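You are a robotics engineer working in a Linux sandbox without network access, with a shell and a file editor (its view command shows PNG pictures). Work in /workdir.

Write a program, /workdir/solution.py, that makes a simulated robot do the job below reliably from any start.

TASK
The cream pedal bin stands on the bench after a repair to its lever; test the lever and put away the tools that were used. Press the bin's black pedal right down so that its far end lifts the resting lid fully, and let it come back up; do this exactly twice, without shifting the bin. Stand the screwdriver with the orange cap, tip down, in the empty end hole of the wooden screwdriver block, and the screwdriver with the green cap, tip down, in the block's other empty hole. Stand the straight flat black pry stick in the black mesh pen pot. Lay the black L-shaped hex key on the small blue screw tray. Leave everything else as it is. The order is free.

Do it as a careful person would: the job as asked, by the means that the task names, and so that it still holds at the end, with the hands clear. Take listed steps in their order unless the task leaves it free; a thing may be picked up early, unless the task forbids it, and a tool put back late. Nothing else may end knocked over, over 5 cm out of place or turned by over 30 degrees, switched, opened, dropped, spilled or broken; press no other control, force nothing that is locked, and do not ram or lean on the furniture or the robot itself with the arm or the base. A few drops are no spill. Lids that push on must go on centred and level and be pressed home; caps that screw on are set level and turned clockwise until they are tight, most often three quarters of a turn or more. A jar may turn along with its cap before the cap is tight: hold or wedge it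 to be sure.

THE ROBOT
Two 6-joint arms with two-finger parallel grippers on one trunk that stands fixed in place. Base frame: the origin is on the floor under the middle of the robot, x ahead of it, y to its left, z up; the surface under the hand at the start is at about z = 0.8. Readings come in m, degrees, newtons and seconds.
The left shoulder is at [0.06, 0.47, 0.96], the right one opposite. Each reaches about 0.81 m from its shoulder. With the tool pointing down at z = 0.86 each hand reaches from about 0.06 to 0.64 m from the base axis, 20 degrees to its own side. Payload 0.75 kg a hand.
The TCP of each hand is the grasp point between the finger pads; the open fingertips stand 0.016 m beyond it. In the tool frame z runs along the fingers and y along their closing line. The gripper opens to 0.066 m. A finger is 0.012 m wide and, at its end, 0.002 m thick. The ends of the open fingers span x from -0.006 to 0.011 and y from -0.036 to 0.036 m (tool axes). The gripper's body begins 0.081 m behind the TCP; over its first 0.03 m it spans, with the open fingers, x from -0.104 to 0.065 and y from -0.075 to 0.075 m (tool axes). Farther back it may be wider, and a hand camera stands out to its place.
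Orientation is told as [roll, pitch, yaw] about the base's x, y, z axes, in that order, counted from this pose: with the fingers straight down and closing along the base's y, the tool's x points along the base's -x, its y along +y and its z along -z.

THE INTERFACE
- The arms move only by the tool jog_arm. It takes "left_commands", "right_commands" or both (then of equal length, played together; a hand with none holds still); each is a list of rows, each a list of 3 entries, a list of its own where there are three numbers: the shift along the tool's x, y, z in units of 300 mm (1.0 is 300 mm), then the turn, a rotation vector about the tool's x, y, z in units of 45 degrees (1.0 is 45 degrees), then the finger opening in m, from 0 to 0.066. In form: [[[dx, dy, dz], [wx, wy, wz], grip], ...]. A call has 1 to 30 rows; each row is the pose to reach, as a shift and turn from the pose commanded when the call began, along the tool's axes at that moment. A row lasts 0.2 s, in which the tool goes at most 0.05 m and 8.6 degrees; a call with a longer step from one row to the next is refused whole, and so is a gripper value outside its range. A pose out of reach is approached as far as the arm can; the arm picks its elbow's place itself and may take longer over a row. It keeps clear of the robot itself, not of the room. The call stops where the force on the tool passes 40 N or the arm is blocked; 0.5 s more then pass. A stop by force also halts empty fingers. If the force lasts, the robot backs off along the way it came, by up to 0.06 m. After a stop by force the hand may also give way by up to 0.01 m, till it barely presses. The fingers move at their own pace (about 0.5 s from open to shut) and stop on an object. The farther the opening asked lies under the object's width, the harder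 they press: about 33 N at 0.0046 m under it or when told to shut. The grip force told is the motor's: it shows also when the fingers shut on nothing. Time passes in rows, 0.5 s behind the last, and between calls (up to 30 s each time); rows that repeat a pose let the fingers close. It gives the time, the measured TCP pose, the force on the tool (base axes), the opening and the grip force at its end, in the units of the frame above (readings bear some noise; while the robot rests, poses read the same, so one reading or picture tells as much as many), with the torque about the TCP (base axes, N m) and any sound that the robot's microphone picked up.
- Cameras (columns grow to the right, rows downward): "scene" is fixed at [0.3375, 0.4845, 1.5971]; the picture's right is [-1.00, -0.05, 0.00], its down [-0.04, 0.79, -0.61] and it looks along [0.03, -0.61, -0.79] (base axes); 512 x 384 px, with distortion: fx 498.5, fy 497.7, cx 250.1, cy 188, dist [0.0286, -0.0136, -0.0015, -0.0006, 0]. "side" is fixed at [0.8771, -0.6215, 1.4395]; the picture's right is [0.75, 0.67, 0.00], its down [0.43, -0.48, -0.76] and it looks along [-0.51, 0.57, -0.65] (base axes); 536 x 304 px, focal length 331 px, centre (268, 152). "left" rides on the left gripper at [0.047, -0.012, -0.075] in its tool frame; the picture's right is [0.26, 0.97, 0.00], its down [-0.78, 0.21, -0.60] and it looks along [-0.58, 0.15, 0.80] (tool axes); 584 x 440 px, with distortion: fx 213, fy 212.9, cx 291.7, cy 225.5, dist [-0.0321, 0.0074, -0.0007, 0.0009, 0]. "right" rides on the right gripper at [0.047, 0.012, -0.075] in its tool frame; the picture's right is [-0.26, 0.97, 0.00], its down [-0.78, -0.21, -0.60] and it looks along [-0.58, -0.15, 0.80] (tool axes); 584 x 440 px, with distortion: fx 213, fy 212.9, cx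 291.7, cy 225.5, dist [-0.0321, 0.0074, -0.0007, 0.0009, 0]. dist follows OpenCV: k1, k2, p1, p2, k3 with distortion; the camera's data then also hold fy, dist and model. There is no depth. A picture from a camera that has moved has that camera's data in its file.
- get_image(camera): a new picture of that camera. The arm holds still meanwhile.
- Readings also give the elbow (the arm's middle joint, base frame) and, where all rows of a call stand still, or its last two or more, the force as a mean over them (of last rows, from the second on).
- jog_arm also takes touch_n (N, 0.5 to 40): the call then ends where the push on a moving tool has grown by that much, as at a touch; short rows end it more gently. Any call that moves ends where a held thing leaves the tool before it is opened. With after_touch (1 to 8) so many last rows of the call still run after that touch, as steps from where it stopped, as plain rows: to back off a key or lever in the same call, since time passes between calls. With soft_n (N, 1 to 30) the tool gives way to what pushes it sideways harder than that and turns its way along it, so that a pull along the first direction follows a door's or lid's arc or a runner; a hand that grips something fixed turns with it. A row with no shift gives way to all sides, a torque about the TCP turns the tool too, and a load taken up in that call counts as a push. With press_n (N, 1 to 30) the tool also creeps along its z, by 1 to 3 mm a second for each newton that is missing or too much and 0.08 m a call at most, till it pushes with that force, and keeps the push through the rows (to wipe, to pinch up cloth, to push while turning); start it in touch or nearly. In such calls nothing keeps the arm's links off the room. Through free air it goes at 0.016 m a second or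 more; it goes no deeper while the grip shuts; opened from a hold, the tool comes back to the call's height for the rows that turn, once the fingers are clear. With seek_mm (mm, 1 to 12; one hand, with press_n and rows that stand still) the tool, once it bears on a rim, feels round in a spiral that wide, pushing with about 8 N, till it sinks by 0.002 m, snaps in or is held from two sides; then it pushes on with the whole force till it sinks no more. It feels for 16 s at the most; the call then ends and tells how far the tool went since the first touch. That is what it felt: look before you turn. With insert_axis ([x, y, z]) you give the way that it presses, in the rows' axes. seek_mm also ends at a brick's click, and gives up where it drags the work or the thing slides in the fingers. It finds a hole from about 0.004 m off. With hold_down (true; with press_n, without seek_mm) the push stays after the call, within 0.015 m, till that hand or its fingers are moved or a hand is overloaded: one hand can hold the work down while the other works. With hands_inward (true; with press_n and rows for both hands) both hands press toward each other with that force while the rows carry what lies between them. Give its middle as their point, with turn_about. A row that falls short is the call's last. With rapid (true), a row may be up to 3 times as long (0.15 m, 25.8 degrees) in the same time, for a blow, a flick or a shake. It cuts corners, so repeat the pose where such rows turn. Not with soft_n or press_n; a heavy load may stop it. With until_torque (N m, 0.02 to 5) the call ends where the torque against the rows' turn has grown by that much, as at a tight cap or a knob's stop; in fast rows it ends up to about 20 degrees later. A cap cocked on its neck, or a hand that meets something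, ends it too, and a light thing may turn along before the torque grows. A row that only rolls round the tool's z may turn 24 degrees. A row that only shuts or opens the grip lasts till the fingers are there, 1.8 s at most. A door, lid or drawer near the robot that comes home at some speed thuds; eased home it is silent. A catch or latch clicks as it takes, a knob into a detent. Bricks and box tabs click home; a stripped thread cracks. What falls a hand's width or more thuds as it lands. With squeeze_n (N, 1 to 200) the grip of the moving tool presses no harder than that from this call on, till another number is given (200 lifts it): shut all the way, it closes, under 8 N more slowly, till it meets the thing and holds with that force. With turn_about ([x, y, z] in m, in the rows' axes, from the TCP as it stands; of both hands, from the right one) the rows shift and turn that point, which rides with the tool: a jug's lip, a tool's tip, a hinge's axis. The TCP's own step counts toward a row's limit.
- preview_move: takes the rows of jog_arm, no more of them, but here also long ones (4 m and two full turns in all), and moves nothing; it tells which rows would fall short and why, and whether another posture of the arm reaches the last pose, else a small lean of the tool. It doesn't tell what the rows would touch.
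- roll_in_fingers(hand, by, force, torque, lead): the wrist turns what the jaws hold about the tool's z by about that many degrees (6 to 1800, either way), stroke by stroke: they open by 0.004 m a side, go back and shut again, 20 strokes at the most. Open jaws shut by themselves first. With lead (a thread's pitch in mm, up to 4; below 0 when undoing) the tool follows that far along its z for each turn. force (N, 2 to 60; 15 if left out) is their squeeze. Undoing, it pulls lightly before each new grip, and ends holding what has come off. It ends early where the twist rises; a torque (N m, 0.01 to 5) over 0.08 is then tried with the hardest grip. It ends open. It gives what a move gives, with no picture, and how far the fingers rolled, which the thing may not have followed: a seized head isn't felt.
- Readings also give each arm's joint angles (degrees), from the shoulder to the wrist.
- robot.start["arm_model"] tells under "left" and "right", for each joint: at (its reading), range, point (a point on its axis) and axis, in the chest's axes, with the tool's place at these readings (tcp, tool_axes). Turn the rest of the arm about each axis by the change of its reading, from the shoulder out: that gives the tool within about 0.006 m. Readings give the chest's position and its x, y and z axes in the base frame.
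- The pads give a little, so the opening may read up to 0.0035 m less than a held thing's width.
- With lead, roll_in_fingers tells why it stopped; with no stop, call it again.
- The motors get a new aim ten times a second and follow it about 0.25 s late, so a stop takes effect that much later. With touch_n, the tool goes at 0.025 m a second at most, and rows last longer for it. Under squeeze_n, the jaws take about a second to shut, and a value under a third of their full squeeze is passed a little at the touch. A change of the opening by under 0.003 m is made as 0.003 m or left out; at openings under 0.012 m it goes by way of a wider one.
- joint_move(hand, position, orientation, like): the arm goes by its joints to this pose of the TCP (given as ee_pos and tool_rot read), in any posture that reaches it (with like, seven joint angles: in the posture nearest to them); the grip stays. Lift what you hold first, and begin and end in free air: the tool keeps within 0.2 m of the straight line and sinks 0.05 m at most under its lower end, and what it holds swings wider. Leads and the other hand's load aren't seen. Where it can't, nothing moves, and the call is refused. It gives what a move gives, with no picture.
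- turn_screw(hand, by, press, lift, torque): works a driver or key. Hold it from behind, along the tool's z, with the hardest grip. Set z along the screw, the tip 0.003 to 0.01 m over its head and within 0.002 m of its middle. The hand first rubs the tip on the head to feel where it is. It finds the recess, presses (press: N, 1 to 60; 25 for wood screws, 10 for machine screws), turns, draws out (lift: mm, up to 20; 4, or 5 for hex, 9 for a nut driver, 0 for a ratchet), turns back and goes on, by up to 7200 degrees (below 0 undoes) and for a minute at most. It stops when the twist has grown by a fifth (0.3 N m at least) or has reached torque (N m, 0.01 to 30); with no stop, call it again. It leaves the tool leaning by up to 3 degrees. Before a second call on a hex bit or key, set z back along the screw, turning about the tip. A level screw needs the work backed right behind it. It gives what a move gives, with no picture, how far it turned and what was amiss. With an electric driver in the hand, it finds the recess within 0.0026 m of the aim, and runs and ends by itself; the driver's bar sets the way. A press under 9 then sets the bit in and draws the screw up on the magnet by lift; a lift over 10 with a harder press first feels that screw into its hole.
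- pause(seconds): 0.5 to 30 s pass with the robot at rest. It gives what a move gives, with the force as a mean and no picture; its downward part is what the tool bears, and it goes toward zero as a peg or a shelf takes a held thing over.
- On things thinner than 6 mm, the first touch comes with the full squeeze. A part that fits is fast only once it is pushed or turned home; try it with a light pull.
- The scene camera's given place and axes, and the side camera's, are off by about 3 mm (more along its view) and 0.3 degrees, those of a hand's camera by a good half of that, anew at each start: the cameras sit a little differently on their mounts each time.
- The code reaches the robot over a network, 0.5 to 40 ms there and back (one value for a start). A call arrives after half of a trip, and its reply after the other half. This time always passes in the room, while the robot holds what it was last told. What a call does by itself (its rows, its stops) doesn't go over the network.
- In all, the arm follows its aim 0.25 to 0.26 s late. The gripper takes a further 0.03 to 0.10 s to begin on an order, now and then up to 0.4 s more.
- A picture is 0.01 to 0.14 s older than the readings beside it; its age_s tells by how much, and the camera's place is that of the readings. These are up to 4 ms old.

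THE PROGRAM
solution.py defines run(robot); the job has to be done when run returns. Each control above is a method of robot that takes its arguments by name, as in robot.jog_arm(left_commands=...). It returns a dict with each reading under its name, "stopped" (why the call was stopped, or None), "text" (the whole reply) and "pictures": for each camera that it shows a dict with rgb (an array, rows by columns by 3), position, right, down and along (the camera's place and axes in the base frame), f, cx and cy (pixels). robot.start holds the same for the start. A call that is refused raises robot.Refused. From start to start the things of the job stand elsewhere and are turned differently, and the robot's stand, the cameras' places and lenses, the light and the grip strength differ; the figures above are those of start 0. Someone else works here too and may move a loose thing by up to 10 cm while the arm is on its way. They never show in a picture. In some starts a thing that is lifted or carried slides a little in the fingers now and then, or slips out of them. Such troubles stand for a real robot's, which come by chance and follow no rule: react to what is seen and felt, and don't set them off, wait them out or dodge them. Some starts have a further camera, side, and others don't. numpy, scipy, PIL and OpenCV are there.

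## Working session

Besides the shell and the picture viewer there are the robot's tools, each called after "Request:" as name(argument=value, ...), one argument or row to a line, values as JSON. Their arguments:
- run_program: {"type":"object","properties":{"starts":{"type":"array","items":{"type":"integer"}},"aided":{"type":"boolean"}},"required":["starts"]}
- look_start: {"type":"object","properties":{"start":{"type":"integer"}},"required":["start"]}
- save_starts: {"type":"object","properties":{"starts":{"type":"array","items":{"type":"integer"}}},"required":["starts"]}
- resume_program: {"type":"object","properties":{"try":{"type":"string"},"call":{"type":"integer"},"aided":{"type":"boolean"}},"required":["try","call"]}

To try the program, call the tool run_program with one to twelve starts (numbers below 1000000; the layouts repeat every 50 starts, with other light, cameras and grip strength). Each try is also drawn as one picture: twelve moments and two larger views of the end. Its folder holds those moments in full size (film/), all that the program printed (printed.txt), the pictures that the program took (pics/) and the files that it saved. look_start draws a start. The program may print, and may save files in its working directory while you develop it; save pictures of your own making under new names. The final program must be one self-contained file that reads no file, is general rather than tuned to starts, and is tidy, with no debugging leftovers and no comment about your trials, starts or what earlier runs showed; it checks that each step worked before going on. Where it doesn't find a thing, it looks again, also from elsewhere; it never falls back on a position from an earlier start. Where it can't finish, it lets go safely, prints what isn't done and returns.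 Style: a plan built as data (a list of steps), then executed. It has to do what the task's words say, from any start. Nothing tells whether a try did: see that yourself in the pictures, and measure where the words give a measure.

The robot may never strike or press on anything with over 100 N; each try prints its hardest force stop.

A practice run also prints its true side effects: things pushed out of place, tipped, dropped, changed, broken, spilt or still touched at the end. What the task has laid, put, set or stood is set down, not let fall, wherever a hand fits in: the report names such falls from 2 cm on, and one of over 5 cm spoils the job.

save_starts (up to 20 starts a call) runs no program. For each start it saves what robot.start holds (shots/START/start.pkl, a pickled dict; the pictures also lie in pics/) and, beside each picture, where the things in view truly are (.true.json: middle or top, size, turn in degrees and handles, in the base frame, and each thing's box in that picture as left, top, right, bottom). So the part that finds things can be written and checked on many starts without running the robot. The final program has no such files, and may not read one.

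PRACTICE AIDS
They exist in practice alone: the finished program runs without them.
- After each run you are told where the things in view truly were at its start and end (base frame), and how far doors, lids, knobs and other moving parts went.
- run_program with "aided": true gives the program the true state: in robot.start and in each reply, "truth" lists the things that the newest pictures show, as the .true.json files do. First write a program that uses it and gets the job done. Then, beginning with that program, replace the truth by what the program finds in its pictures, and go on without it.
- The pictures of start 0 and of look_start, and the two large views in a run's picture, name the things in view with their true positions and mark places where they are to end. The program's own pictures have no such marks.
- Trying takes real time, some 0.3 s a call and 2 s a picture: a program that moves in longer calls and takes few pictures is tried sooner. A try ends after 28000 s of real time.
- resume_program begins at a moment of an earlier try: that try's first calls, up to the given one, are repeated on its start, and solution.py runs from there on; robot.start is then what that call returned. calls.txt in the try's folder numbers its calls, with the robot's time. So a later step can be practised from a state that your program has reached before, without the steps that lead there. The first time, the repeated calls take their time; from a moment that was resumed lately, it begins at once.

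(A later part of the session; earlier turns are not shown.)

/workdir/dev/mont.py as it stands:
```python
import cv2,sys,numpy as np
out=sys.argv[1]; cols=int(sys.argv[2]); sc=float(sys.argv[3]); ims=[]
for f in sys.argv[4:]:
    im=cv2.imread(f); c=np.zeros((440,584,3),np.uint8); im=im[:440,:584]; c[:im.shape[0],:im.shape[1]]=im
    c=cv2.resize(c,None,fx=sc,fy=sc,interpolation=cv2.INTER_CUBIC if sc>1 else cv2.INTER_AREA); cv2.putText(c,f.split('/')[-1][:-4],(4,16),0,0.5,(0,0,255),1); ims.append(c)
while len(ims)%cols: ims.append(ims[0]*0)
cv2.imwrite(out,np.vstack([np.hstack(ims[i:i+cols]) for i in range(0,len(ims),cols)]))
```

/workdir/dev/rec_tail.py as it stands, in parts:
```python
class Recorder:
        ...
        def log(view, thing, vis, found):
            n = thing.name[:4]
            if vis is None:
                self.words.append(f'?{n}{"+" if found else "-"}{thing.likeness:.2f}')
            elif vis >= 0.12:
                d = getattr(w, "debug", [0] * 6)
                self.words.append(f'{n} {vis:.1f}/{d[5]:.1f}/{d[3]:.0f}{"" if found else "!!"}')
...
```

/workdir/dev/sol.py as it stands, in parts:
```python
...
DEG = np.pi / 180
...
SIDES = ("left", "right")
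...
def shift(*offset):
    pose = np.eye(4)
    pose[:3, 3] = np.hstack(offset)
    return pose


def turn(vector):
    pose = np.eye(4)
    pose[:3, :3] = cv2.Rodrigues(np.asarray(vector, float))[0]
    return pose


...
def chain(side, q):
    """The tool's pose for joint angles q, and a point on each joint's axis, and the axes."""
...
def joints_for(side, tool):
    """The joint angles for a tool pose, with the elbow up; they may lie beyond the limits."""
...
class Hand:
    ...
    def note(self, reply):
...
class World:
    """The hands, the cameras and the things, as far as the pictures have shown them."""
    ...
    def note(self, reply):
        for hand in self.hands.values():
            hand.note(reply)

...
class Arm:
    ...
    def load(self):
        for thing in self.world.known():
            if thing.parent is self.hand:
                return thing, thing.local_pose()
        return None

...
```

```bash
cd /workdir/runs/008_start0; cut -c1-220 printed.txt | head -230; ls pics | head -80
```

```text
   [0] left ?scre-0.00 ?bloc-0.00 ?oran-0.00 ?gree+0.77 ?pen +0.88 ?bin+1.00 ?pry +0.85 ?hex +1.00
   [0] right gree 0.9/1.0/1 pen  0.2/1.0/1 pry  0.8/1.0/1 hex  0.9/1.0/3 ?scre-0.00 ?bloc+0.99 ?oran-0.00 ?gree+1.00 ?pry +0.85
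== look over the bench
   [3] right bloc 1.0/1.0/0 blue 0.9/1.0/4 yell 0.9/1.0/2 gree 0.9/1.0/0 pen  0.3/0.9/0 bin 0.1/0.9/0 pry  0.9/0.9/0 hex  1.0/1.0/0 ?scre-0.00 ?oran+0.77
   [5] right bloc 1.0/1.0/1 blue 0.9/1.0/1 yell 0.9/1.0/0 oran 0.3/1.0/0 gree 0.8/1.0/0 bin 0.4/0.9/1 pry  0.2/1.0/0 hex  0.4/1.0/1 ?scre+1.00 ?oran+0.77
   [7] right scre 1.0/1.0/3 oran 0.4/1.0/1 gree 0.9/1.0/1 pry  0.1/1.0/0 hex  0.5/1.0/0 ?oran+0.77
   [10] left scre 0.2/1.0/0 oran 0.8/1.0/1 gree 0.9/1.0/1 pen  0.6/1.0/1 bin 0.5/0.9/0 pry  0.8/0.9/0 hex  0.7/1.0/0 ?oran+0.77
   [12] left bloc 0.9/0.9/3 blue 0.5/0.9/0 yell 0.5/0.9/0 oran 0.2/1.0/0 pen  0.3/1.0/0 bin 0.5/1.0/0 pry  0.3/1.0/0 ?oran+0.77
   [15] left bloc 0.2/0.8/0 oran 0.6/0.9/0 pen  0.4/1.0/1 bin 0.2/0.8/0 pry  0.7/1.0/0 ?oran+0.77
== press the pedal the first time
   press cost 1.27 left
   [17] left bloc 0.3/0.9/0 bin 0.5/1.0/0 ?oran-0.77
      press [-0.1  1.3  4.7] [-2.9  0.7  5.8] [-0.5 -1.9  6.8] [-0.08 -0.68 -0.01 -0.45  0.04 -0.08]
      press [0.8 0.5 4.7] [ 2.5 -3.3  7.3] [ 0.4 -2.6  9.8] [-0.09 -0.84 -0.18 -0.33  0.07 -0.1 ]
      press [1.4 0.1 4.7] [-1.2 -0.1  8.2] [ 0.9 -2.9 12.7] [-0.12 -1.07 -0.21 -0.11  0.14 -0.24]
      press [1.7 0.  4.7] [-6.6  4.7 10.9] [ 1.2 -2.9 15.7] [-0.14 -1.34 -0.22 -0.01  0.29 -0.19]
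      press [ 2.1 -0.5  4.8] [-5.6  4.1 12.5] [ 1.6 -3.4 18.8] [-0.16 -1.6  -0.26 -0.01  0.34 -0.15]
      press [ 2.8 -1.   4.8] [-4.6  1.7 15.1] [ 2.3 -3.8 21.7] [-0.15 -1.85 -0.23  0.16  0.25 -0.08]
      press [ 3.6 -1.7  4.8] [-6.7  5.4 16.7] [ 3.1 -4.4 24.7] [-0.15 -2.02 -0.44  0.14  0.37  0.11]
      press [ 3.9 -1.8  3.3] [-12.6  10.7  16.9] [ 3.4 -4.5 26.2] [-0.14 -2.09 -0.61 -0.    0.58  0.4 ]
      press [ 4.5 -2.3  0.3] [-6.5  4.2 16.7] [ 4.  -4.9 26.2] [-0.14 -2.06 -0.57  0.25  0.37  0.19]
      press [ 4.6 -2.7 -2.4] [-4.3  2.2 15.6] [ 4.1 -5.2 26.5] [-0.17 -2.04 -0.68  0.21  0.47  0.09]
      press [ 4.7 -2.8 -6.1] [-4.5  3.1 16.1] [ 4.3 -5.3 25.8] [-0.16 -1.89 -0.88  0.09  0.64  0.19]
      press [  4.7  -2.5 -10.2] [-2.8  1.8 15.1] [ 4.3 -4.9 24.8] [-0.13 -1.88 -0.68  0.21  0.47  0.04]
      press [  4.9  -2.5 -15. ] [-6.8  8.3 13.6] [ 4.6 -4.9 23. ] [-0.1  -1.66 -0.79  0.16  0.43  0.13]
      press [  5.2  -2.4 -19.6] [-5.3  4.7 11.8] [ 4.9 -4.7 21.5] [-0.02 -1.54 -0.76  0.07  0.24  0.25]
      press [  5.1  -2.2 -23.8] [-4.5  4.1 12.3] [ 4.9 -4.5 20.3] [ 0.01 -1.46 -0.71  0.01  0.16  0.27]
      press [  5.3  -2.3 -23.9] [-7.7  4.6 14. ] [ 5.  -4.6 23.2] [-0.03 -1.72 -0.77 -0.03  0.45  0.34]
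      press [  5.5  -2.4 -24. ] [-10.4   8.7  17.6] [ 5.2 -4.6 26.1] [-0.05 -1.98 -0.82 -0.08  0.72  0.42]
      press [  6.3  -3.4 -24.1] [-5.7  3.4 18.6] [ 6.  -5.5 28.9] [-0.07 -2.17 -0.89  0.07  0.67  0.26]
== press the pedal the second time
   press cost 1.27 left
   [48] left bloc 0.3/0.8/0 bin 0.4/0.8/0 ?oran-0.77
      press [-1.  -0.5  4.8] [ 3.  -5.5  6.9] [-0.1 -4.3  7.3] [-0.22 -0.43 -0.54 -0.44  0.13  0.01]
      press [-0.5 -0.8  4.8] [ 3.  -4.3  7.8] [ 0.4 -4.5 10.3] [-0.22 -0.68 -0.58 -0.41  0.18  0.13]
      press [ 0.4 -0.9  4.3] [-3.3  1.   9.4] [ 1.3 -4.6 12.8] [-0.17 -0.86 -0.67 -0.38  0.19  0.27]
      press [ 1.  -1.4  4.6] [-7.1  5.6 10.3] [ 1.8 -5.  16.1] [-0.2  -1.06 -0.87 -0.35  0.45  0.4 ]
      press [ 1.6 -1.5  4.7] [-9.1  6.8 12. ] [ 2.4 -5.1 19.1] [-0.18 -1.32 -0.88 -0.32  0.49  0.53]
      press [ 2.  -1.9  4.6] [-16.   13.8  13.7] [ 2.8 -5.4 22. ] [-0.16 -1.52 -1.1  -0.62  0.74  1.02]
      press [ 2.7 -3.   3.9] [-9.4  7.1 16.1] [ 3.5 -6.5 24.3] [-0.21 -1.54 -1.45 -0.6   0.92  1.21]
      press [ 3.1 -3.   1.9] [-13.    9.5  16.5] [ 3.9 -6.4 25.3] [-0.18 -1.65 -1.39 -0.54  0.87  1.15]
      press [ 3.6 -3.7 -0.1] [-4.1  1.3 16.8] [ 4.5 -7.  26.3] [-0.17 -1.68 -1.5  -0.58  0.8   1.17]
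      press [ 3.9 -3.8 -3. ] [-4.6  1.5 16.1] [ 4.8 -7.1 26.4] [-0.15 -1.66 -1.57 -0.62  0.83  1.24]
      press [ 4.  -3.9 -6.6] [-7.   3.5 16.8] [ 4.9 -7.1 25.8] [-0.14 -1.62 -1.52 -0.58  0.76  1.18]
      press [  4.1  -3.9 -10.8] [-4.   0.7 14.4] [ 5.  -7.1 24.7] [-0.12 -1.49 -1.59 -0.67  0.77  1.31]
      press [  4.1  -4.  -15.4] [-1.  -1.3 13.3] [ 5.1 -7.1 23.1] [-0.11 -1.31 -1.68 -0.72  0.77  1.23]
      press [  4.5  -3.7 -19.6] [-0.3 -2.2 12.3] [ 5.5 -6.8 21.9] [-0.06 -1.21 -1.63 -0.65  0.63  1.15]
      press [  4.7  -3.6 -23.9] [ 1.6 -2.8 11. ] [ 5.8 -6.6 20.7] [-0.   -1.08 -1.67 -0.76  0.56  1.24]
      press [  5.   -3.6 -24.2] [ 1.6 -4.3 14.9] [ 6.  -6.6 23.3] [-0.03 -1.37 -1.57 -0.61  0.64  1.2 ]
      press [  5.   -3.7 -24.2] [-1.9 -3.4 16.8] [ 6.  -6.6 26.3] [-0.02 -1.7  -1.54 -0.84  0.83  1.43]
      press [  5.5  -4.6 -24.4] [-4.1  1.  18.8] [ 6.5 -7.4 29.1] [-0.07 -1.93 -1.53 -0.64  0.8   1.28]
== lay the hex key on the screw tray
   grasp cost 0.00 right [-0.  0. -1.] [ 1.  0. -0.] [ 0.008 -0.     0.014]
   [81] right scre 1.0/1.0/1 gree 0.8/1.0/1 hex  0.9/1.0/1 ?oran-0.77
   [83] right scre 1.0/1.0/1 gree 0.7/1.0/0 hex  0.9/1.0/1 ?oran-0.77
      low [0.1 0.6 9.2] [-4.1 -2.9  4.7] lag 5.3
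      low [1.4 1.2 7.6] [2.9 3.8 5.4] lag 5.7
      low [ 1.4 -0.2  5.9] [3.1 2.6 4.6] lag 6.0
      low [-0.3 -0.8  4.1] [2.5 1.9 4.2] lag 6.3
      low [-0.8 -0.9  2.2] [-4.7 -5.3  3.9] lag 4.2
      low [-0.7 -0.7  1.6] [-10.7 -12.    9.4] lag 5.6
      low [-0.3 -0.4  1.5] [-13.9 -16.   12.6] lag 7.5
      low [-0.1 -0.2  1.4] [-15.4 -16.6  17. ] lag 9.4
   grip 0.0046 height 0.0014186665612393456
   [99] right bloc 0.2/0.9/0 gree 0.9/1.0/0 hex  0.5/1.0/0 ?oran-0.77
   [101] right scre 0.8/1.0/3 hex  0.5/1.0/0 ?oran-0.77
   clutter {1: np.int64(0), -1: np.int64(1225)}
   spot cost 0.00
   [104] right scre 0.6/1.0/0 bloc 0.2/1.0/0 yell 0.3/1.0/1 hex  0.5/1.0/0 ?oran-0.77
   doubt 0.6 {'yellow driver', 'block', 'hex key', 'screw tray'}
   [106] right scre 0.6/1.0/0 bloc 0.1/1.0/0 hex  0.5/1.0/0 ?oran-0.77
   doubt 0.5 {'block', 'hex key', 'screw tray'}
      low [0.  0.4 7.6] [4.2 2.  6.4] lag 5.4
      low [ 0.  -1.6  5.1] [1.4 0.1 6.1] lag 4.9
      low [-1.2  1.3  2.6] [-11.4  -3.9   3.9] lag 2.1
      low [1.  2.3 2.2] [-0.2  0.1  5.1] lag 5.2
      low [1.8 0.3 1.4] [5.9 0.5 6.5] lag 6.3
      low [0.7 1.2 1.1] [-3.8 -1.7  6.7] lag 8.0
   [119] right scre 0.9/0.7/7!! hex  0.9/1.0/0 ?scre-0.00 ?oran-0.77
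   after {'hex key'} [0.0001 0.0267 0.0063]
== stand the green screwdriver in the inner hole
   grasp cost 0.29 right [ 0.5  -0.   -0.87] [-0.87 -0.   -0.5 ] [0.028 0.    0.011]
   [121] right scre 0.5/1.0/0 bloc 0.9/1.0/3 blue 1.0/0.9/1 yell 1.0/1.0/1 oran 0.1/1.0/1 gree 0.9/1.0/4 pry  0.1/1.0/0 hex  0.9/0.9/0 ?scre+0.00 ?oran+0.77
   [123] right scre 0.1/1.0/0 bloc 1.0/0.9/0 blue 0.9/1.0/0 yell 1.0/1.0/0 oran 0.1/1.0/0 gree 0.8/1.0/0 hex  0.4/0.7/0 ?scre+0.00 ?oran+0.77
      low [-0.9  0.6  9.1] [-4.4 -6.5  4.8] lag 4.1
      low [2.2 0.  9. ] [-1.6 -1.   5.9] lag 5.9
      low [ 0.7 -0.1  7. ] [-3.6 -4.7  3.6] lag 5.9
      low [ 0.2 -0.3  4.1] [2.4 0.9 5. ] lag 6.7
      low [ 0.5 -0.2  2.3] [2.1 1.  4.8] lag 6.7
      low [0.  0.9 0.8] [2.  3.4 4.9] lag 7.2
      low [0.1 1.4 0.6] [ 0.   7.1 13.1] lag 9.0
      low [0.2 1.2 0.6] [-5.3 -3.5 10.8] lag 8.5
      low [0.1 0.9 0.6] [-7.9 -8.4  7.9] lag 10.6
   grip 0.0125 height 0.0006470675826170114
   [139] right scre 0.3/1.0/0 yell 1.0/1.0/1 oran 0.1/1.0/0 gree 0.6/0.8/0 hex  0.5/0.8/0 ?scre+0.00 ?oran+0.77
   spot cost 0.27
   [143] right bloc 0.1/1.0/0 yell 0.3/1.0/0 gree 0.5/1.0/0 ?scre-0.00 ?oran-0.77
   doubt 2.3 {'yellow driver', 'green driver', 'block'}
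   [146] left scre 0.6/0.8/1 bloc 0.8/0.9/5 blue 0.3/0.9/0 yell 0.2/1.0/1 oran 0.9/0.9/1 gree 0.5/0.9/3 pry  1.0/1.0/0 hex  0.5/0.8/0 ?scre+0.79 ?oran+1.00
   doubt 1.4 {'green driver', 'block', 'screw tray', 'orange driver', 'hex key', 'pry stick', 'blue driver', 'yellow driver'}
   [150] left bloc 0.7/0.9/1 oran 0.7/1.0/0 gree 0.5/1.0/0 pry  0.1/1.0/0 hex  0.2/0.9/2 ?scre-0.79
   doubt 0.9 {'green driver', 'block', 'screw tray', 'orange driver', 'hex key', 'pry stick', 'blue driver', 'yellow driver'}
   [160] right blue 0.3/1.0/0 yell 0.5/1.0/0 gree 0.5/1.0/0 ?scre-0.79
   doubt 1.9 {'yellow driver', 'green driver', 'blue driver'}
   [164] left scre 0.5/1.0/0 bloc 0.8/0.9/0 blue 0.1/0.6/0!! oran 0.9/1.0/0 gree 0.5/1.0/1 pry  1.0/1.0/0 hex  0.3/0.7/0 ?scre+0.82
   doubt 1.1 {'green driver', 'block', 'screw tray', 'orange driver', 'hex key', 'pry stick', 'blue driver', 'yellow driver'}
      low [-1.6 -0.6 32.1] [-13.8 -13.5   2.1] lag -0.1
      low [-0.1 -0.1 29.1] [-15.6 -14.3   2.5] lag -1.0
      low [ 3.   2.7 30.6] [4.1 3.9 5.2] lag 5.9
      low [-1.7  1.  26.3] [15.2 13.3 -4.3] lag -15.9
      low [-1.6 -0.1 21.9] [-2.  -0.5  3.3] lag 4.9
      low [-0.3 -0.6 19.3] [-0.4 -0.1  4.9] lag 5.0
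      low [ 0.9  0.  17.1] [3.4 4.5 5.4] lag 6.1
      low [-2.3 -0.5 12.4] [-14.4 -14.4   1.8] lag 0.4
      low [-0.8 -0.9  9.1] [-13.3 -14.1   1.9] lag -0.7
      low [ 2.5  0.4 10.7] [2.3 3.3 5.1] lag 6.1
      low [-1.3  0.5  6.8] [-1.4 -2.4  3.5] lag 5.8
      low [-0.6  1.   6.4] [3.8 3.4 4. ] lag 7.5
      low [-1.1  0.6  3.7] [2.4 4.6 5.3] lag 6.9
      low [ 0.1 -0.4  0.9] [-3.1  1.2  5. ] lag 6.1
      low [ 1.3 -0.3  1. ] [-3.4 -5.   5.2] lag 8.1
      low [1.1 0.1 1. ] [-12.  -14.1   5.6] lag 7.6
      low [1.  0.4 1. ] [-4.1 -7.2  5.7] lag 9.8
   [194] right bloc 0.6/1.0/0 blue 0.8/1.0/1 yell 0.7/1.0/0 gree 0.9/1.0/1 ?scre-0.82
   after {'yellow driver', 'green driver', 'block', 'blue driver'} [-0.0148  0.001   0.1339]
== stand the orange screwdriver in the end hole
   grasp cost 0.26 right [ 0.5  -0.   -0.87] [-0.87 -0.   -0.5 ] [0.028 0.    0.011]
   [199] right scre 0.3/1.0/1 bloc 0.6/0.9/1 blue 1.0/1.0/0 yell 0.4/0.9/0 oran 0.9/1.0/1 gree 1.0/1.0/0 bin 0.2/0.9/0 pry  0.5/1.0/0 hex  0.4/0.3/2!! ?scre+0.82
   [201] right bloc 0.7/0.9/1 blue 0.9/1.0/0 yell 0.8/1.0/0 oran 0.8/1.0/1 gree 0.9/1.0/0 bin 0.2/0.9/0 pry  0.3/1.0/0 ?scre-0.82
      low [-0.8 -0.5  6.1] [2.3 7.  3.9] lag 4.3
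      low [0.3 0.1 6.2] [-5.  -7.5  4.9] lag 3.9
      low [ 0.3 -0.4  4.2] [ -6.3 -13.3   2.5] lag 3.9
      low [-0.1 -1.   2.3] [ -5.7 -12.4   3.5] lag 3.9
      low [1.5 0.1 0.6] [-0.9  2.8  6.8] lag 6.5
      low [1.5 0.1 0.5] [ 1.3 -1.4  4.1] lag 8.4
      low [1.5 0.2 0.5] [1.4 0.5 8.7] lag 10.4
      low [1.5 0.3 0.4] [3.4 4.5 9.5] lag 12.2
   grip 0.0125 height 0.0003593978582766555
   [215] right scre 0.3/1.0/0 bloc 0.3/0.8/0 oran 0.6/1.0/1 pry  0.4/1.0/0 hex  0.5/0.7/17!! ?scre+0.82
   spot cost 0.27
   [219] right blue 0.2/1.0/0 yell 0.5/1.0/0 oran 0.5/1.0/1 ?scre-0.82
   doubt 2.8 {'yellow driver', 'orange driver', 'blue driver'}
   [222] left scre 0.6/0.9/0 bloc 0.8/0.9/0 oran 0.5/0.9/1 gree 0.3/1.0/0 pry  1.0/1.0/0 hex  0.7/0.2/2!! ?scre+0.82
   doubt 1.5 {'green driver', 'block', 'screw tray', 'orange driver', 'pry stick', 'blue driver', 'yellow driver'}
   [224] left scre 0.2/1.0/1 bloc 0.8/1.0/0 blue 0.4/1.0/0 yell 0.2/1.0/0 oran 0.5/1.0/1 gree 0.7/1.0/1 bin 0.2/1.0/0 pry  0.2/0.8/0 ?scre+0.82
   doubt 0.9 {'green driver', 'block', 'screw tray', 'orange driver', 'bin', 'pry stick', 'blue driver', 'yellow driver'}
   [234] right blue 0.3/1.0/0 yell 0.6/1.0/0 oran 0.6/1.0/0 gree 0.2/1.0/0 ?scre-0.82
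   doubt 1.5 {'yellow driver', 'green driver', 'orange driver', 'blue driver'}
   [236] left scre 0.5/1.0/0 bloc 0.8/0.9/0 oran 0.5/1.0/0 pry  1.0/1.0/0 hex  0.7/0.3/3!! ?scre+0.82
   doubt 1.0 {'green driver', 'block', 'screw tray', 'orange driver', 'pry stick', 'blue driver', 'yellow driver'}
      low [-0.3 -1.  38.6] [-7.4 -8.1  3.3] lag 2.7
      low [-1.   0.9 36.8] [4.  4.2 4.2] lag 7.5
      low [-0.1  0.2 34.5] [-0.8 -0.3  5. ] lag 7.1
      low [-0.5  0.1 32. ] [2.2 4.  4.5] lag 6.5
      low [-0.8  0.  27.8] [-5.2 -4.6  3.5] lag 4.4
      low [-0.1  0.3 25.7] [ 0.6 -1.8  4.7] lag 5.6
      low [ 0.   1.3 24.7] [3.5 4.7 4.4] lag 6.7
      low [-0.5 -0.2 20.6] [3.  6.1 4.6] lag 4.5
      low [-0.3  0.4 19.6] [-6.6 -8.2  3.5] lag 3.3
      low [-1.8  0.3 14.7] [-12.6 -13.5   2.5] lag 1.4
      low [-0.1 -0.6 12.2] [-11.5 -14.6   2. ] lag 0.9
      low [ 1.1  1.1 12.5] [0.7 2.1 4.2] lag 7.0
      low [-0.9  0.8  9.1] [1.  0.3 3.6] lag 6.8
      low [-1.4  0.3  8. ] [3.  4.4 5. ] lag 7.9
      low [-0.8 -0.5  5.8] [0.  2.8 4.7] lag 7.8
      low [0.8 0.3 3.3] [2.  4.7 4.7] lag 7.2
      low [-1.1 -0.1  0.8] [ -9.2 -12.6   3.1] lag 4.3
      low [-0.9  0.1  0.8] [-12.7 -14.7   5.5] lag 6.2
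      low [0.6 0.8 1. ] [-14.5 -11.7   6.4] lag 8.6
      low [2.4 1.7 0.8] [4.5 7.2 6.4] lag 11.5
   [269] right bloc 0.5/0.9/2 blue 0.7/1.0/2 yell 0.6/1.0/1 oran 0.8/1.0/4 gree 0.7/1.0/1 ?scre-0.82
   after {'green driver', 'block', 'orange driver', 'blue driver', 'yellow driver'} [-0.052  -0.0035  0.133 ]
== stand the pry stick in the pen pot
   grasp cost 0.63 left [ 0.  0. -1.] [ 1. -0.  0.] [ 0.05  -0.     0.014]
   [275] left pry  1.0/1.0/0 ?scre-0.82
   [277] left pry  1.0/0.0/0!! ?scre-0.82 ?pry +0.83
   grasp cost 0.27 left [ 0.21  0.   -0.98] [-0.98  0.   -0.21] [-0.053 -0.     0.016]
   [281] left bloc 0.8/0.9/1 blue 1.0/1.0/1 yell 0.9/1.0/0 oran 1.0/1.0/0 gree 1.0/1.0/0 pen  0.1/1.0/0 bin 0.2/0.9/0 pry  1.0/0.9/0 ?scre-0.82 ?pry +1.00
   grasp cost 0.27 left [-0.21  0.   -0.98] [ 0.98  0.   -0.21] [ 0.053 -0.     0.016]
   [284] left bloc 0.8/0.9/0 blue 1.0/1.0/0 yell 0.9/1.0/0 oran 1.0/1.0/0 gree 1.0/1.0/0 pen  0.1/1.0/0 bin 0.2/0.9/0 pry  1.0/0.9/0 ?scre-0.82
   [286] left bloc 0.9/0.9/0 blue 0.5/1.0/0 yell 0.5/1.0/0 oran 0.5/1.0/0 gree 0.5/1.0/0 bin 0.2/0.9/0 pry  1.0/0.9/0 ?scre-0.82
      low [-0.1 -0.2  3.7] [ 0.8 -1.4  5.3] lag 7.9
      low [-0.3  0.8  1. ] [-3.7  4.4  6.8] lag 7.4
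      low [-0.3  0.5  1. ] [-4.1  4.4  9.7] lag 10.8
      low [-0.3  0.1  0.8] [ 0.  -2.  15.9] lag 12.7
      low [-0.3 -0.1  0.8] [-1.2 -0.7 20.5] lag 14.5
   grip 0.0049 height 0.0008058515262749921
   [305] left scre 0.4/1.0/0 pry  0.1/0.3/0!! hex  0.5/0.5/8!! ?scre+0.82
   spot cost 0.16
   [309] left scre 1.0/1.0/0 bloc 0.8/1.0/1 blue 0.7/1.0/1 yell 0.7/1.0/0 oran 0.9/1.0/0 gree 0.9/1.0/0 bin 0.4/0.9/0 pry  0.1/1.0/0 hex  1.0/0.1/2!! ?scre+1.00
   doubt 8.5 {'green driver', 'block', 'screw tray', 'orange driver', 'bin', 'pry stick', 'blue driver', 'yellow driver'}
   [311] right pen  0.7/1.0/0 bin 0.2/1.0/0 pry  0.8/0.9/0
   doubt 2.6 {'green driver', 'block', 'screw tray', 'orange driver', 'bin', 'pen pot', 'pry stick', 'blue driver', 'yellow driver'}
      low [ 0.2 -1.  11.6] [ 2.7 -1.8  3.8] lag 6.3
      low [ 0.4  1.  10. ] [ 0.6 -1.1  5.6] lag 6.6
      low [-0.4  0.2  7.2] [ 0.7 -1.6  4. ] lag 6.5
      low [ 0.2 -0.1  6. ] [-1.5  0.4  3.8] lag 7.3
      low [-0.  -0.2  4. ] [-0.2 -1.8  5.5] lag 6.8
      low [ 1.  -0.2  2. ] [ 0.8 -1.8  5.3] lag 7.3
      low [0.8 0.3 0.6] [ 1.5 -1.9  4.8] lag 8.0
      low [-1.5 -1.6 -2.1] [-1.   1.4  4.3] lag 7.4
      low [-0.6 -0.5 -4.3] [-0.1  0.   4.1] lag 6.6
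      low [ 1.5  1.1 -6.9] [ 1.3 -0.6  5. ] lag 6.1
      low [ 1.3  0.7 -8.4] [ 1.3 -1.8  6.8] lag 7.1
      low [ 1.8 -0.  -8.7] [ 1.8 -1.   8.8] lag 9.0
      low [ 1.7 -0.  -8.8] [0.6 1.2 8.5] lag 11.1
      low [ 1.5 -1.5 -9.1] [-0.9 12.   6.3] lag 8.6
   [332] left bloc 0.5/0.9/0 blue 0.1/0.9/0 oran 0.6/1.0/0 gree 0.3/1.0/0 pen  0.3/0.8/1 bin 0.3/1.0/0 pry  0.5/1.0/0
   after {'green driver', 'block', 'blue driver', 'orange driver', 'bin', 'pry stick', 'pen pot'} [ 0.0066 -0.0026  0.0588]
== take the hands clear
000_left.json
000_left.png
000_right.json
000_right.png
000_scene.json
000_scene.png
000_side.json
000_side.png
004_right.json
004_right.png
006_right.json
006_right.png
009_right.json
009_right.png
013_left.json
013_left.png
015_left.json
015_left.png
019_left.json
019_left.png
021_left.json
021_left.png
025_scene.json
025_scene.png
047_scene.json
047_scene.png
051_scene.json
051_scene.png
053_scene.json
053_scene.png
056_left.json
056_left.png
060_scene.json
060_scene.png
082_scene.json
082_scene.png
086_scene.json
086_scene.png
088_scene.json
088_scene.png
094_right.json
094_right.png
097_right.json
097_right.png
115_right.json
115_right.png
118_right.json
118_right.png
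121_right.json
121_right.png
123_right.json
123_right.png
138_right.json
138_right.png
141_right.json
141_right.png
143_right.json
143_right.png
161_right.json
161_right.png
165_right.json
165_right.png
169_left.json
169_left.png
174_left.json
174_left.png
184_right.json
184_right.png
189_left.json
189_left.png
221_right.json
221_right.png
227_right.json
227_right.png
229_right.json
229_right.png
244_right.json
244_right.png
249_right.json
249_right.png
```

View /workdir/runs/008_start0/film.png

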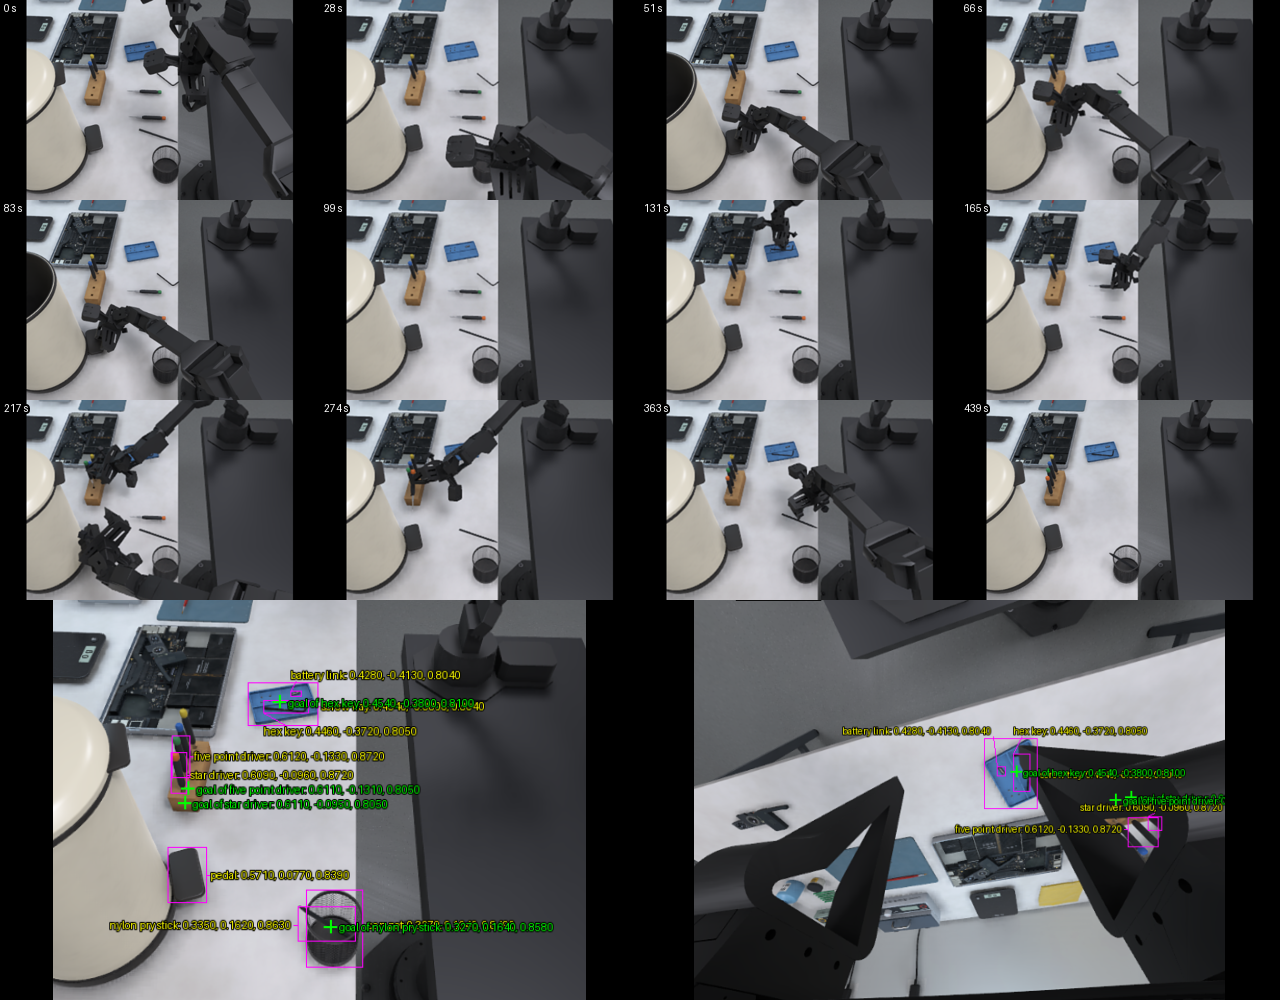

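```bash
cd /workdir/runs/008_start0/pics; python ../../../dev/mont.py /workdir/dev/s0.png 3 1 025_scene.png 047_scene.png 051_scene.png 053_scene.png 082_scene.png 086_scene.png; cd /workdir/dev; cat > steps.py <<'E'
from dbg import *
np.set_printoptions(precision=2)
def calls(run):
    L=pickle.load(open(f'/workdir/runs/{run}/log.pkl','rb')); w=World(); w.note(L[0][2]); sent={h:w.hands[h].read for h in SIDES}
    for k,(name,kw,o) in enumerate(L):
        if name=='jog_arm':
            h=[a for a in kw if 'commands' in a][0].split('_')[0]; rows=kw[h+'_commands']; r0=w.hands[h].read; s0=sent[h]; w.note(o)
            d,r,g=rows[-1]; sent[h]=joints_for(h,chain(h,s0)[0]@shift(np.array(d)*.3)@turn(np.array(r)*45*DEG))
            if o['stopped']: sent[h]=w.hands[h].read
            yield k,h,len(rows),s0,sent[h],r0,w.hands[h].read,o
if __name__=='__main__':
    a,b=int(sys.argv[2]),int(sys.argv[3])
    for k,h,n,s0,s1,r0,r1,o in calls(sys.argv[1]):
        if a<=k<=b: print(k,h[0],n,' | '.join('%6.2f %6.2f %5.2f'%((s1-s0)[j]/DEG,(r1-r0)[j]/DEG,(r1-s1)[j]/DEG) for j in range(6)),o['clock'])
E
python steps.py 008_start0 140 192
```

```text
140 r 20  -9.16  -9.16  0.08 |  13.97  12.25 -0.45 | -35.44 -35.64  0.39 | -21.03 -20.18  0.99 |  12.47  13.00  0.32 | -139.70 -139.81 -0.12 169.8
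141 r 9  -0.14  -0.15  0.08 |   4.26   4.44 -0.26 |  -3.36  -3.62  0.13 |  -4.82  -5.13  0.69 |  -0.44  -0.72  0.04 | -34.87 -35.21 -0.46 172.1
142 r 3  -0.11  -0.08  0.10 |  -2.07   0.01  1.81 |  -0.14  -0.09  0.19 |  -0.61  -0.48  0.83 |  -0.02   0.03  0.09 |   0.41   0.36 -0.51 173.3
144 l 20 -19.35 -19.78  0.26 |  38.65  38.35 -0.13 |  -7.58  -7.97 -0.28 | -73.02 -71.99  0.20 | -43.11 -42.19  0.84 | -74.90 -75.48 -0.23 178.7
145 l 10  -6.60  -6.53  0.33 |  13.13  13.31  0.05 |  -2.58  -2.62 -0.33 | -24.79 -25.03 -0.04 | -14.65 -14.72  0.77 | -25.47 -25.56 -0.32 181.2
147 l 20  -8.79  -8.72  0.40 |  -3.53  -1.67  1.91 | -14.22 -14.38 -0.49 |  48.90  48.62 -0.33 |  17.75  17.40  0.42 |  92.59  92.27 -0.64 186.5
148 l 20 -15.15 -15.21  0.34 |   7.59   5.81  0.13 | -28.57 -28.92 -0.83 |  54.44  54.16 -0.61 |  -6.72  -6.00  1.14 |  77.63  78.23 -0.04 191.1
149 l 2   0.00   0.04  0.38 |   0.00   0.14  0.27 |   0.00  -0.25 -1.09 |   0.00  -0.10 -0.71 |  -0.00  -0.16  0.97 |   0.00   0.37  0.33 192.0
151 r 3   0.29   0.14 -0.17 |   1.90   0.14 -0.43 |   0.37   0.05 -0.38 |   1.11   0.55  0.30 |   0.33   0.09 -0.20 |  -1.12  -0.69 -0.13 193.5
152 r 1   0.04   0.01 -0.20 |   0.13   0.30 -0.25 |   0.18   0.04 -0.51 |  -0.38   0.13  0.81 |   0.10   0.14 -0.17 |   0.30  -0.09 -0.52 194.3
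153 r 1   0.03   0.10 -0.12 |  -0.02   0.09 -0.14 |   0.31   0.19 -0.63 |  -0.75  -0.64  0.92 |  -0.49  -0.15  0.17 |   0.75   0.75 -0.52 195.1
154 r 2  -0.33   0.01  0.22 |  -1.91  -0.05  1.72 |   0.16   0.10 -0.69 |  -0.19  -0.31  0.80 |  -0.05  -0.08  0.14 |   0.11   0.14 -0.48 196.1
155 r 1  -0.09  -0.09  0.22 |  -0.06  -0.01  1.77 |   0.02   0.40 -0.32 |   1.07   0.50  0.24 |   0.30   0.10 -0.06 |  -0.76  -0.25  0.03 196.8
156 r 2   0.00  -0.14  0.07 |   2.30   0.16 -0.37 |  -0.57   0.10  0.35 |  -0.73  -0.08  0.89 |  -0.47  -0.17  0.23 |   0.95   0.31 -0.61 197.8
157 r 1   0.35   0.16 -0.11 |   0.23   0.29 -0.31 |  -0.04  -0.19  0.20 |  -0.89  -1.20  0.57 |  -0.21  -0.20  0.24 |   0.83   1.38 -0.06 198.5
158 r 2  -0.02   0.01 -0.08 |  -2.16   0.00  1.85 |   0.47  -0.05 -0.32 |   1.09   0.73  0.22 |   0.39   0.07 -0.09 |  -0.95  -0.70  0.19 199.5
159 r 3  -0.03   0.02 -0.03 |   2.82   0.72 -0.24 |   0.83   0.13 -1.03 |  -1.47  -0.43  1.25 |  -0.83  -0.15  0.59 |   2.13   0.99 -0.95 200.7
161 l 20  16.18  15.90  0.04 |  -6.62  -4.69  2.21 |  31.42  31.09 -1.25 | -63.66 -62.81  0.15 |   2.63   2.24  0.30 | -76.92 -77.43 -0.17 206.1
162 l 20   8.08   7.98 -0.06 |   3.95   1.74  0.01 |  10.72  10.88 -1.08 | -40.37 -40.27  0.25 | -13.15 -13.00  0.45 | -92.34 -92.57 -0.40 210.6
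163 l 2   0.00   0.02 -0.04 |   0.00   0.01  0.02 |  -0.00   0.07 -1.01 |   0.00  -0.16  0.09 |   0.00  -0.03  0.41 |   0.00   0.03 -0.37 211.6
165 r 2  -0.30  -0.06  0.28 |  -1.81  -0.01  1.80 |   0.23  -0.02 -0.79 |  -0.25   0.14  0.93 |  -0.42  -0.12  0.64 |   0.34   0.11 -0.74 213.0
166 r 1  -0.15  -0.19  0.24 |  -0.08  -0.02  1.85 |   0.26   0.33 -0.72 |  -0.40  -0.70  0.64 |  -0.31  -0.62  0.33 |   0.25   0.43 -0.57 213.8
167 r 1   0.04  -0.08  0.12 |  -0.02  -0.08  1.79 |  -0.92   0.15  0.35 |   0.97   0.50  0.16 |   0.72   0.22 -0.17 |  -0.83  -0.12  0.14 214.5
168 r 2   0.37   0.26  0.01 |   2.25   0.22 -0.24 |  -0.12  -0.47  0.01 |  -0.39   0.22  0.77 |  -0.00   0.37  0.21 |   0.52  -0.03 -0.40 215.5
169 r 2  -0.26   0.01  0.28 |  -2.03   0.06  1.85 |   0.53   0.08 -0.44 |  -0.57  -0.68  0.66 |  -0.36  -0.34  0.23 |   0.21   0.24 -0.37 216.4
170 r 1  -0.15  -0.22  0.20 |  -0.17  -0.03  1.99 |   0.22   0.16 -0.50 |   0.88   0.71  0.48 |  -0.00  -0.08  0.14 |  -0.61  -0.43 -0.19 217.3
171 r 3   0.41   0.03 -0.17 |   2.35  -0.02 -0.38 |   0.21   0.64 -0.07 |  -0.84  -0.93  0.39 |  -0.05  -0.16  0.04 |   0.76   0.96  0.01 218.4
172 r 1   0.04   0.09 -0.12 |   0.23   0.05 -0.56 |  -0.55   0.01  0.49 |  -0.10  -0.17  0.31 |   0.02   0.09  0.11 |   0.26   0.10 -0.15 219.2
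173 r 1  -0.30   0.01  0.19 |   0.35   0.40 -0.52 |  -0.22   0.03  0.74 |  -0.16  -0.10  0.37 |  -0.22  -0.09  0.23 |   0.36   0.47 -0.04 219.9
174 r 1  -0.06  -0.10  0.15 |   0.31   0.53 -0.29 |  -0.02  -0.43  0.33 |  -0.53   0.04  0.94 |  -0.29  -0.13  0.39 |   0.72  -0.01 -0.77 220.7
175 r 1   0.32   0.01 -0.16 |   0.03   0.07 -0.24 |   1.09   0.08 -0.69 |  -0.90  -1.21  0.64 |  -0.30  -0.47  0.22 |   1.13   1.62 -0.28 221.4
176 r 2   0.03   0.08 -0.12 |  -2.13  -0.06  1.82 |   0.42   0.36 -0.75 |   1.18   1.07  0.52 |   0.56   0.09 -0.25 |  -1.17  -1.27 -0.39 222.4
177 r 3  -0.29  -0.05  0.12 |   2.38   0.31 -0.24 |   0.27   0.35 -0.67 |  -1.07  -0.59  1.00 |  -0.45  -0.12  0.08 |   1.25   0.99 -0.65 223.5
178 r 1   0.01   0.02  0.14 |   0.38   0.45 -0.16 |   0.12  -0.08 -0.87 |  -0.96  -0.71  1.26 |  -0.20   0.13  0.41 |   0.99   0.69 -0.95 224.3
179 r 1  -0.01  -0.04  0.11 |   0.23   0.04 -0.35 |   0.32   0.70 -0.49 |  -0.54  -1.33  0.47 |  -0.37  -0.67  0.12 |   0.74   1.55 -0.14 225.0
180 r 1   0.03  -0.01  0.07 |   0.25   0.18 -0.42 |  -0.93   0.01  0.45 |   1.09   1.11  0.49 |   0.41  -0.03 -0.32 |  -0.73  -0.88 -0.29 225.8
181 r 1   0.04  -0.01  0.02 |   0.49   0.60 -0.32 |  -0.12  -0.29  0.28 |  -1.08  -0.52  1.06 |   0.03   0.18 -0.17 |   1.21   0.66 -0.84 226.5
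182 r 1   0.20  -0.01 -0.19 |   0.20   0.08 -0.44 |   0.77   0.10 -0.39 |  -0.92  -1.36  0.62 |  -0.61  -0.25  0.19 |   1.08   1.44 -0.48 227.3
183 r 1   0.06   0.08 -0.17 |  -0.03   0.11 -0.29 |   0.13  -0.04 -0.57 |   1.32   1.23  0.54 |   0.03  -0.04  0.12 |  -1.25  -1.30 -0.53 228.1
184 r 1  -0.02   0.06 -0.09 |   0.23   0.10 -0.42 |   0.31   0.15 -0.73 |  -1.05  -0.65  0.94 |  -0.12   0.08  0.31 |   1.32   1.15 -0.70 228.8
185 r 1  -0.30  -0.04  0.17 |   0.16   0.12 -0.47 |   0.18   0.28 -0.63 |  -0.45  -0.25  1.14 |  -0.18  -0.29  0.20 |   0.24   0.12 -0.81 229.6
186 r 1  -0.04  -0.16  0.05 |   0.30   0.28 -0.49 |  -0.01   0.08 -0.54 |  -0.49  -0.37  1.26 |   0.01  -0.31 -0.12 |   0.56   0.27 -1.10 230.3
187 r 1   0.30   0.15 -0.11 |   0.29   0.18 -0.59 |  -0.00   0.05 -0.50 |  -0.43  -1.00  0.68 |   0.21   0.21 -0.11 |   0.75   0.72 -1.14 231.1
188 r 1  -0.02  -0.09 -0.17 |   0.09   0.05 -0.63 |  -0.70  -0.38 -0.18 |   1.36   0.86  0.19 |   0.00   0.16  0.04 |   0.01  -0.15 -1.30 231.8
189 r 1   0.07  -0.05 -0.29 |   0.04  -0.07 -0.74 |   0.35   0.08 -0.44 |  -0.27   0.08  0.54 |  -0.26  -0.19  0.12 |   0.16   0.03 -1.42 232.6
190 r 1   0.00   0.04 -0.25 |  -0.29   0.08 -0.36 |  -0.08  -0.15 -0.52 |   0.36   0.10  0.29 |   0.11   0.21  0.22 |  -0.50   0.05 -0.87 233.3
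191 r 5   0.00   0.27  0.02 |   0.00   0.04 -0.33 |   0.00   0.18 -0.34 |  -0.00  -0.11  0.17 |  -0.00  -0.02  0.20 |   0.00   0.98  0.11 235.1
192 r 6   2.99   2.73 -0.25 |  -6.76  -4.39  2.05 |   5.18   4.82 -0.70 |   0.50   0.79  0.46 |   2.57   2.05 -0.32 |   1.87   1.25 -0.50 236.8
```

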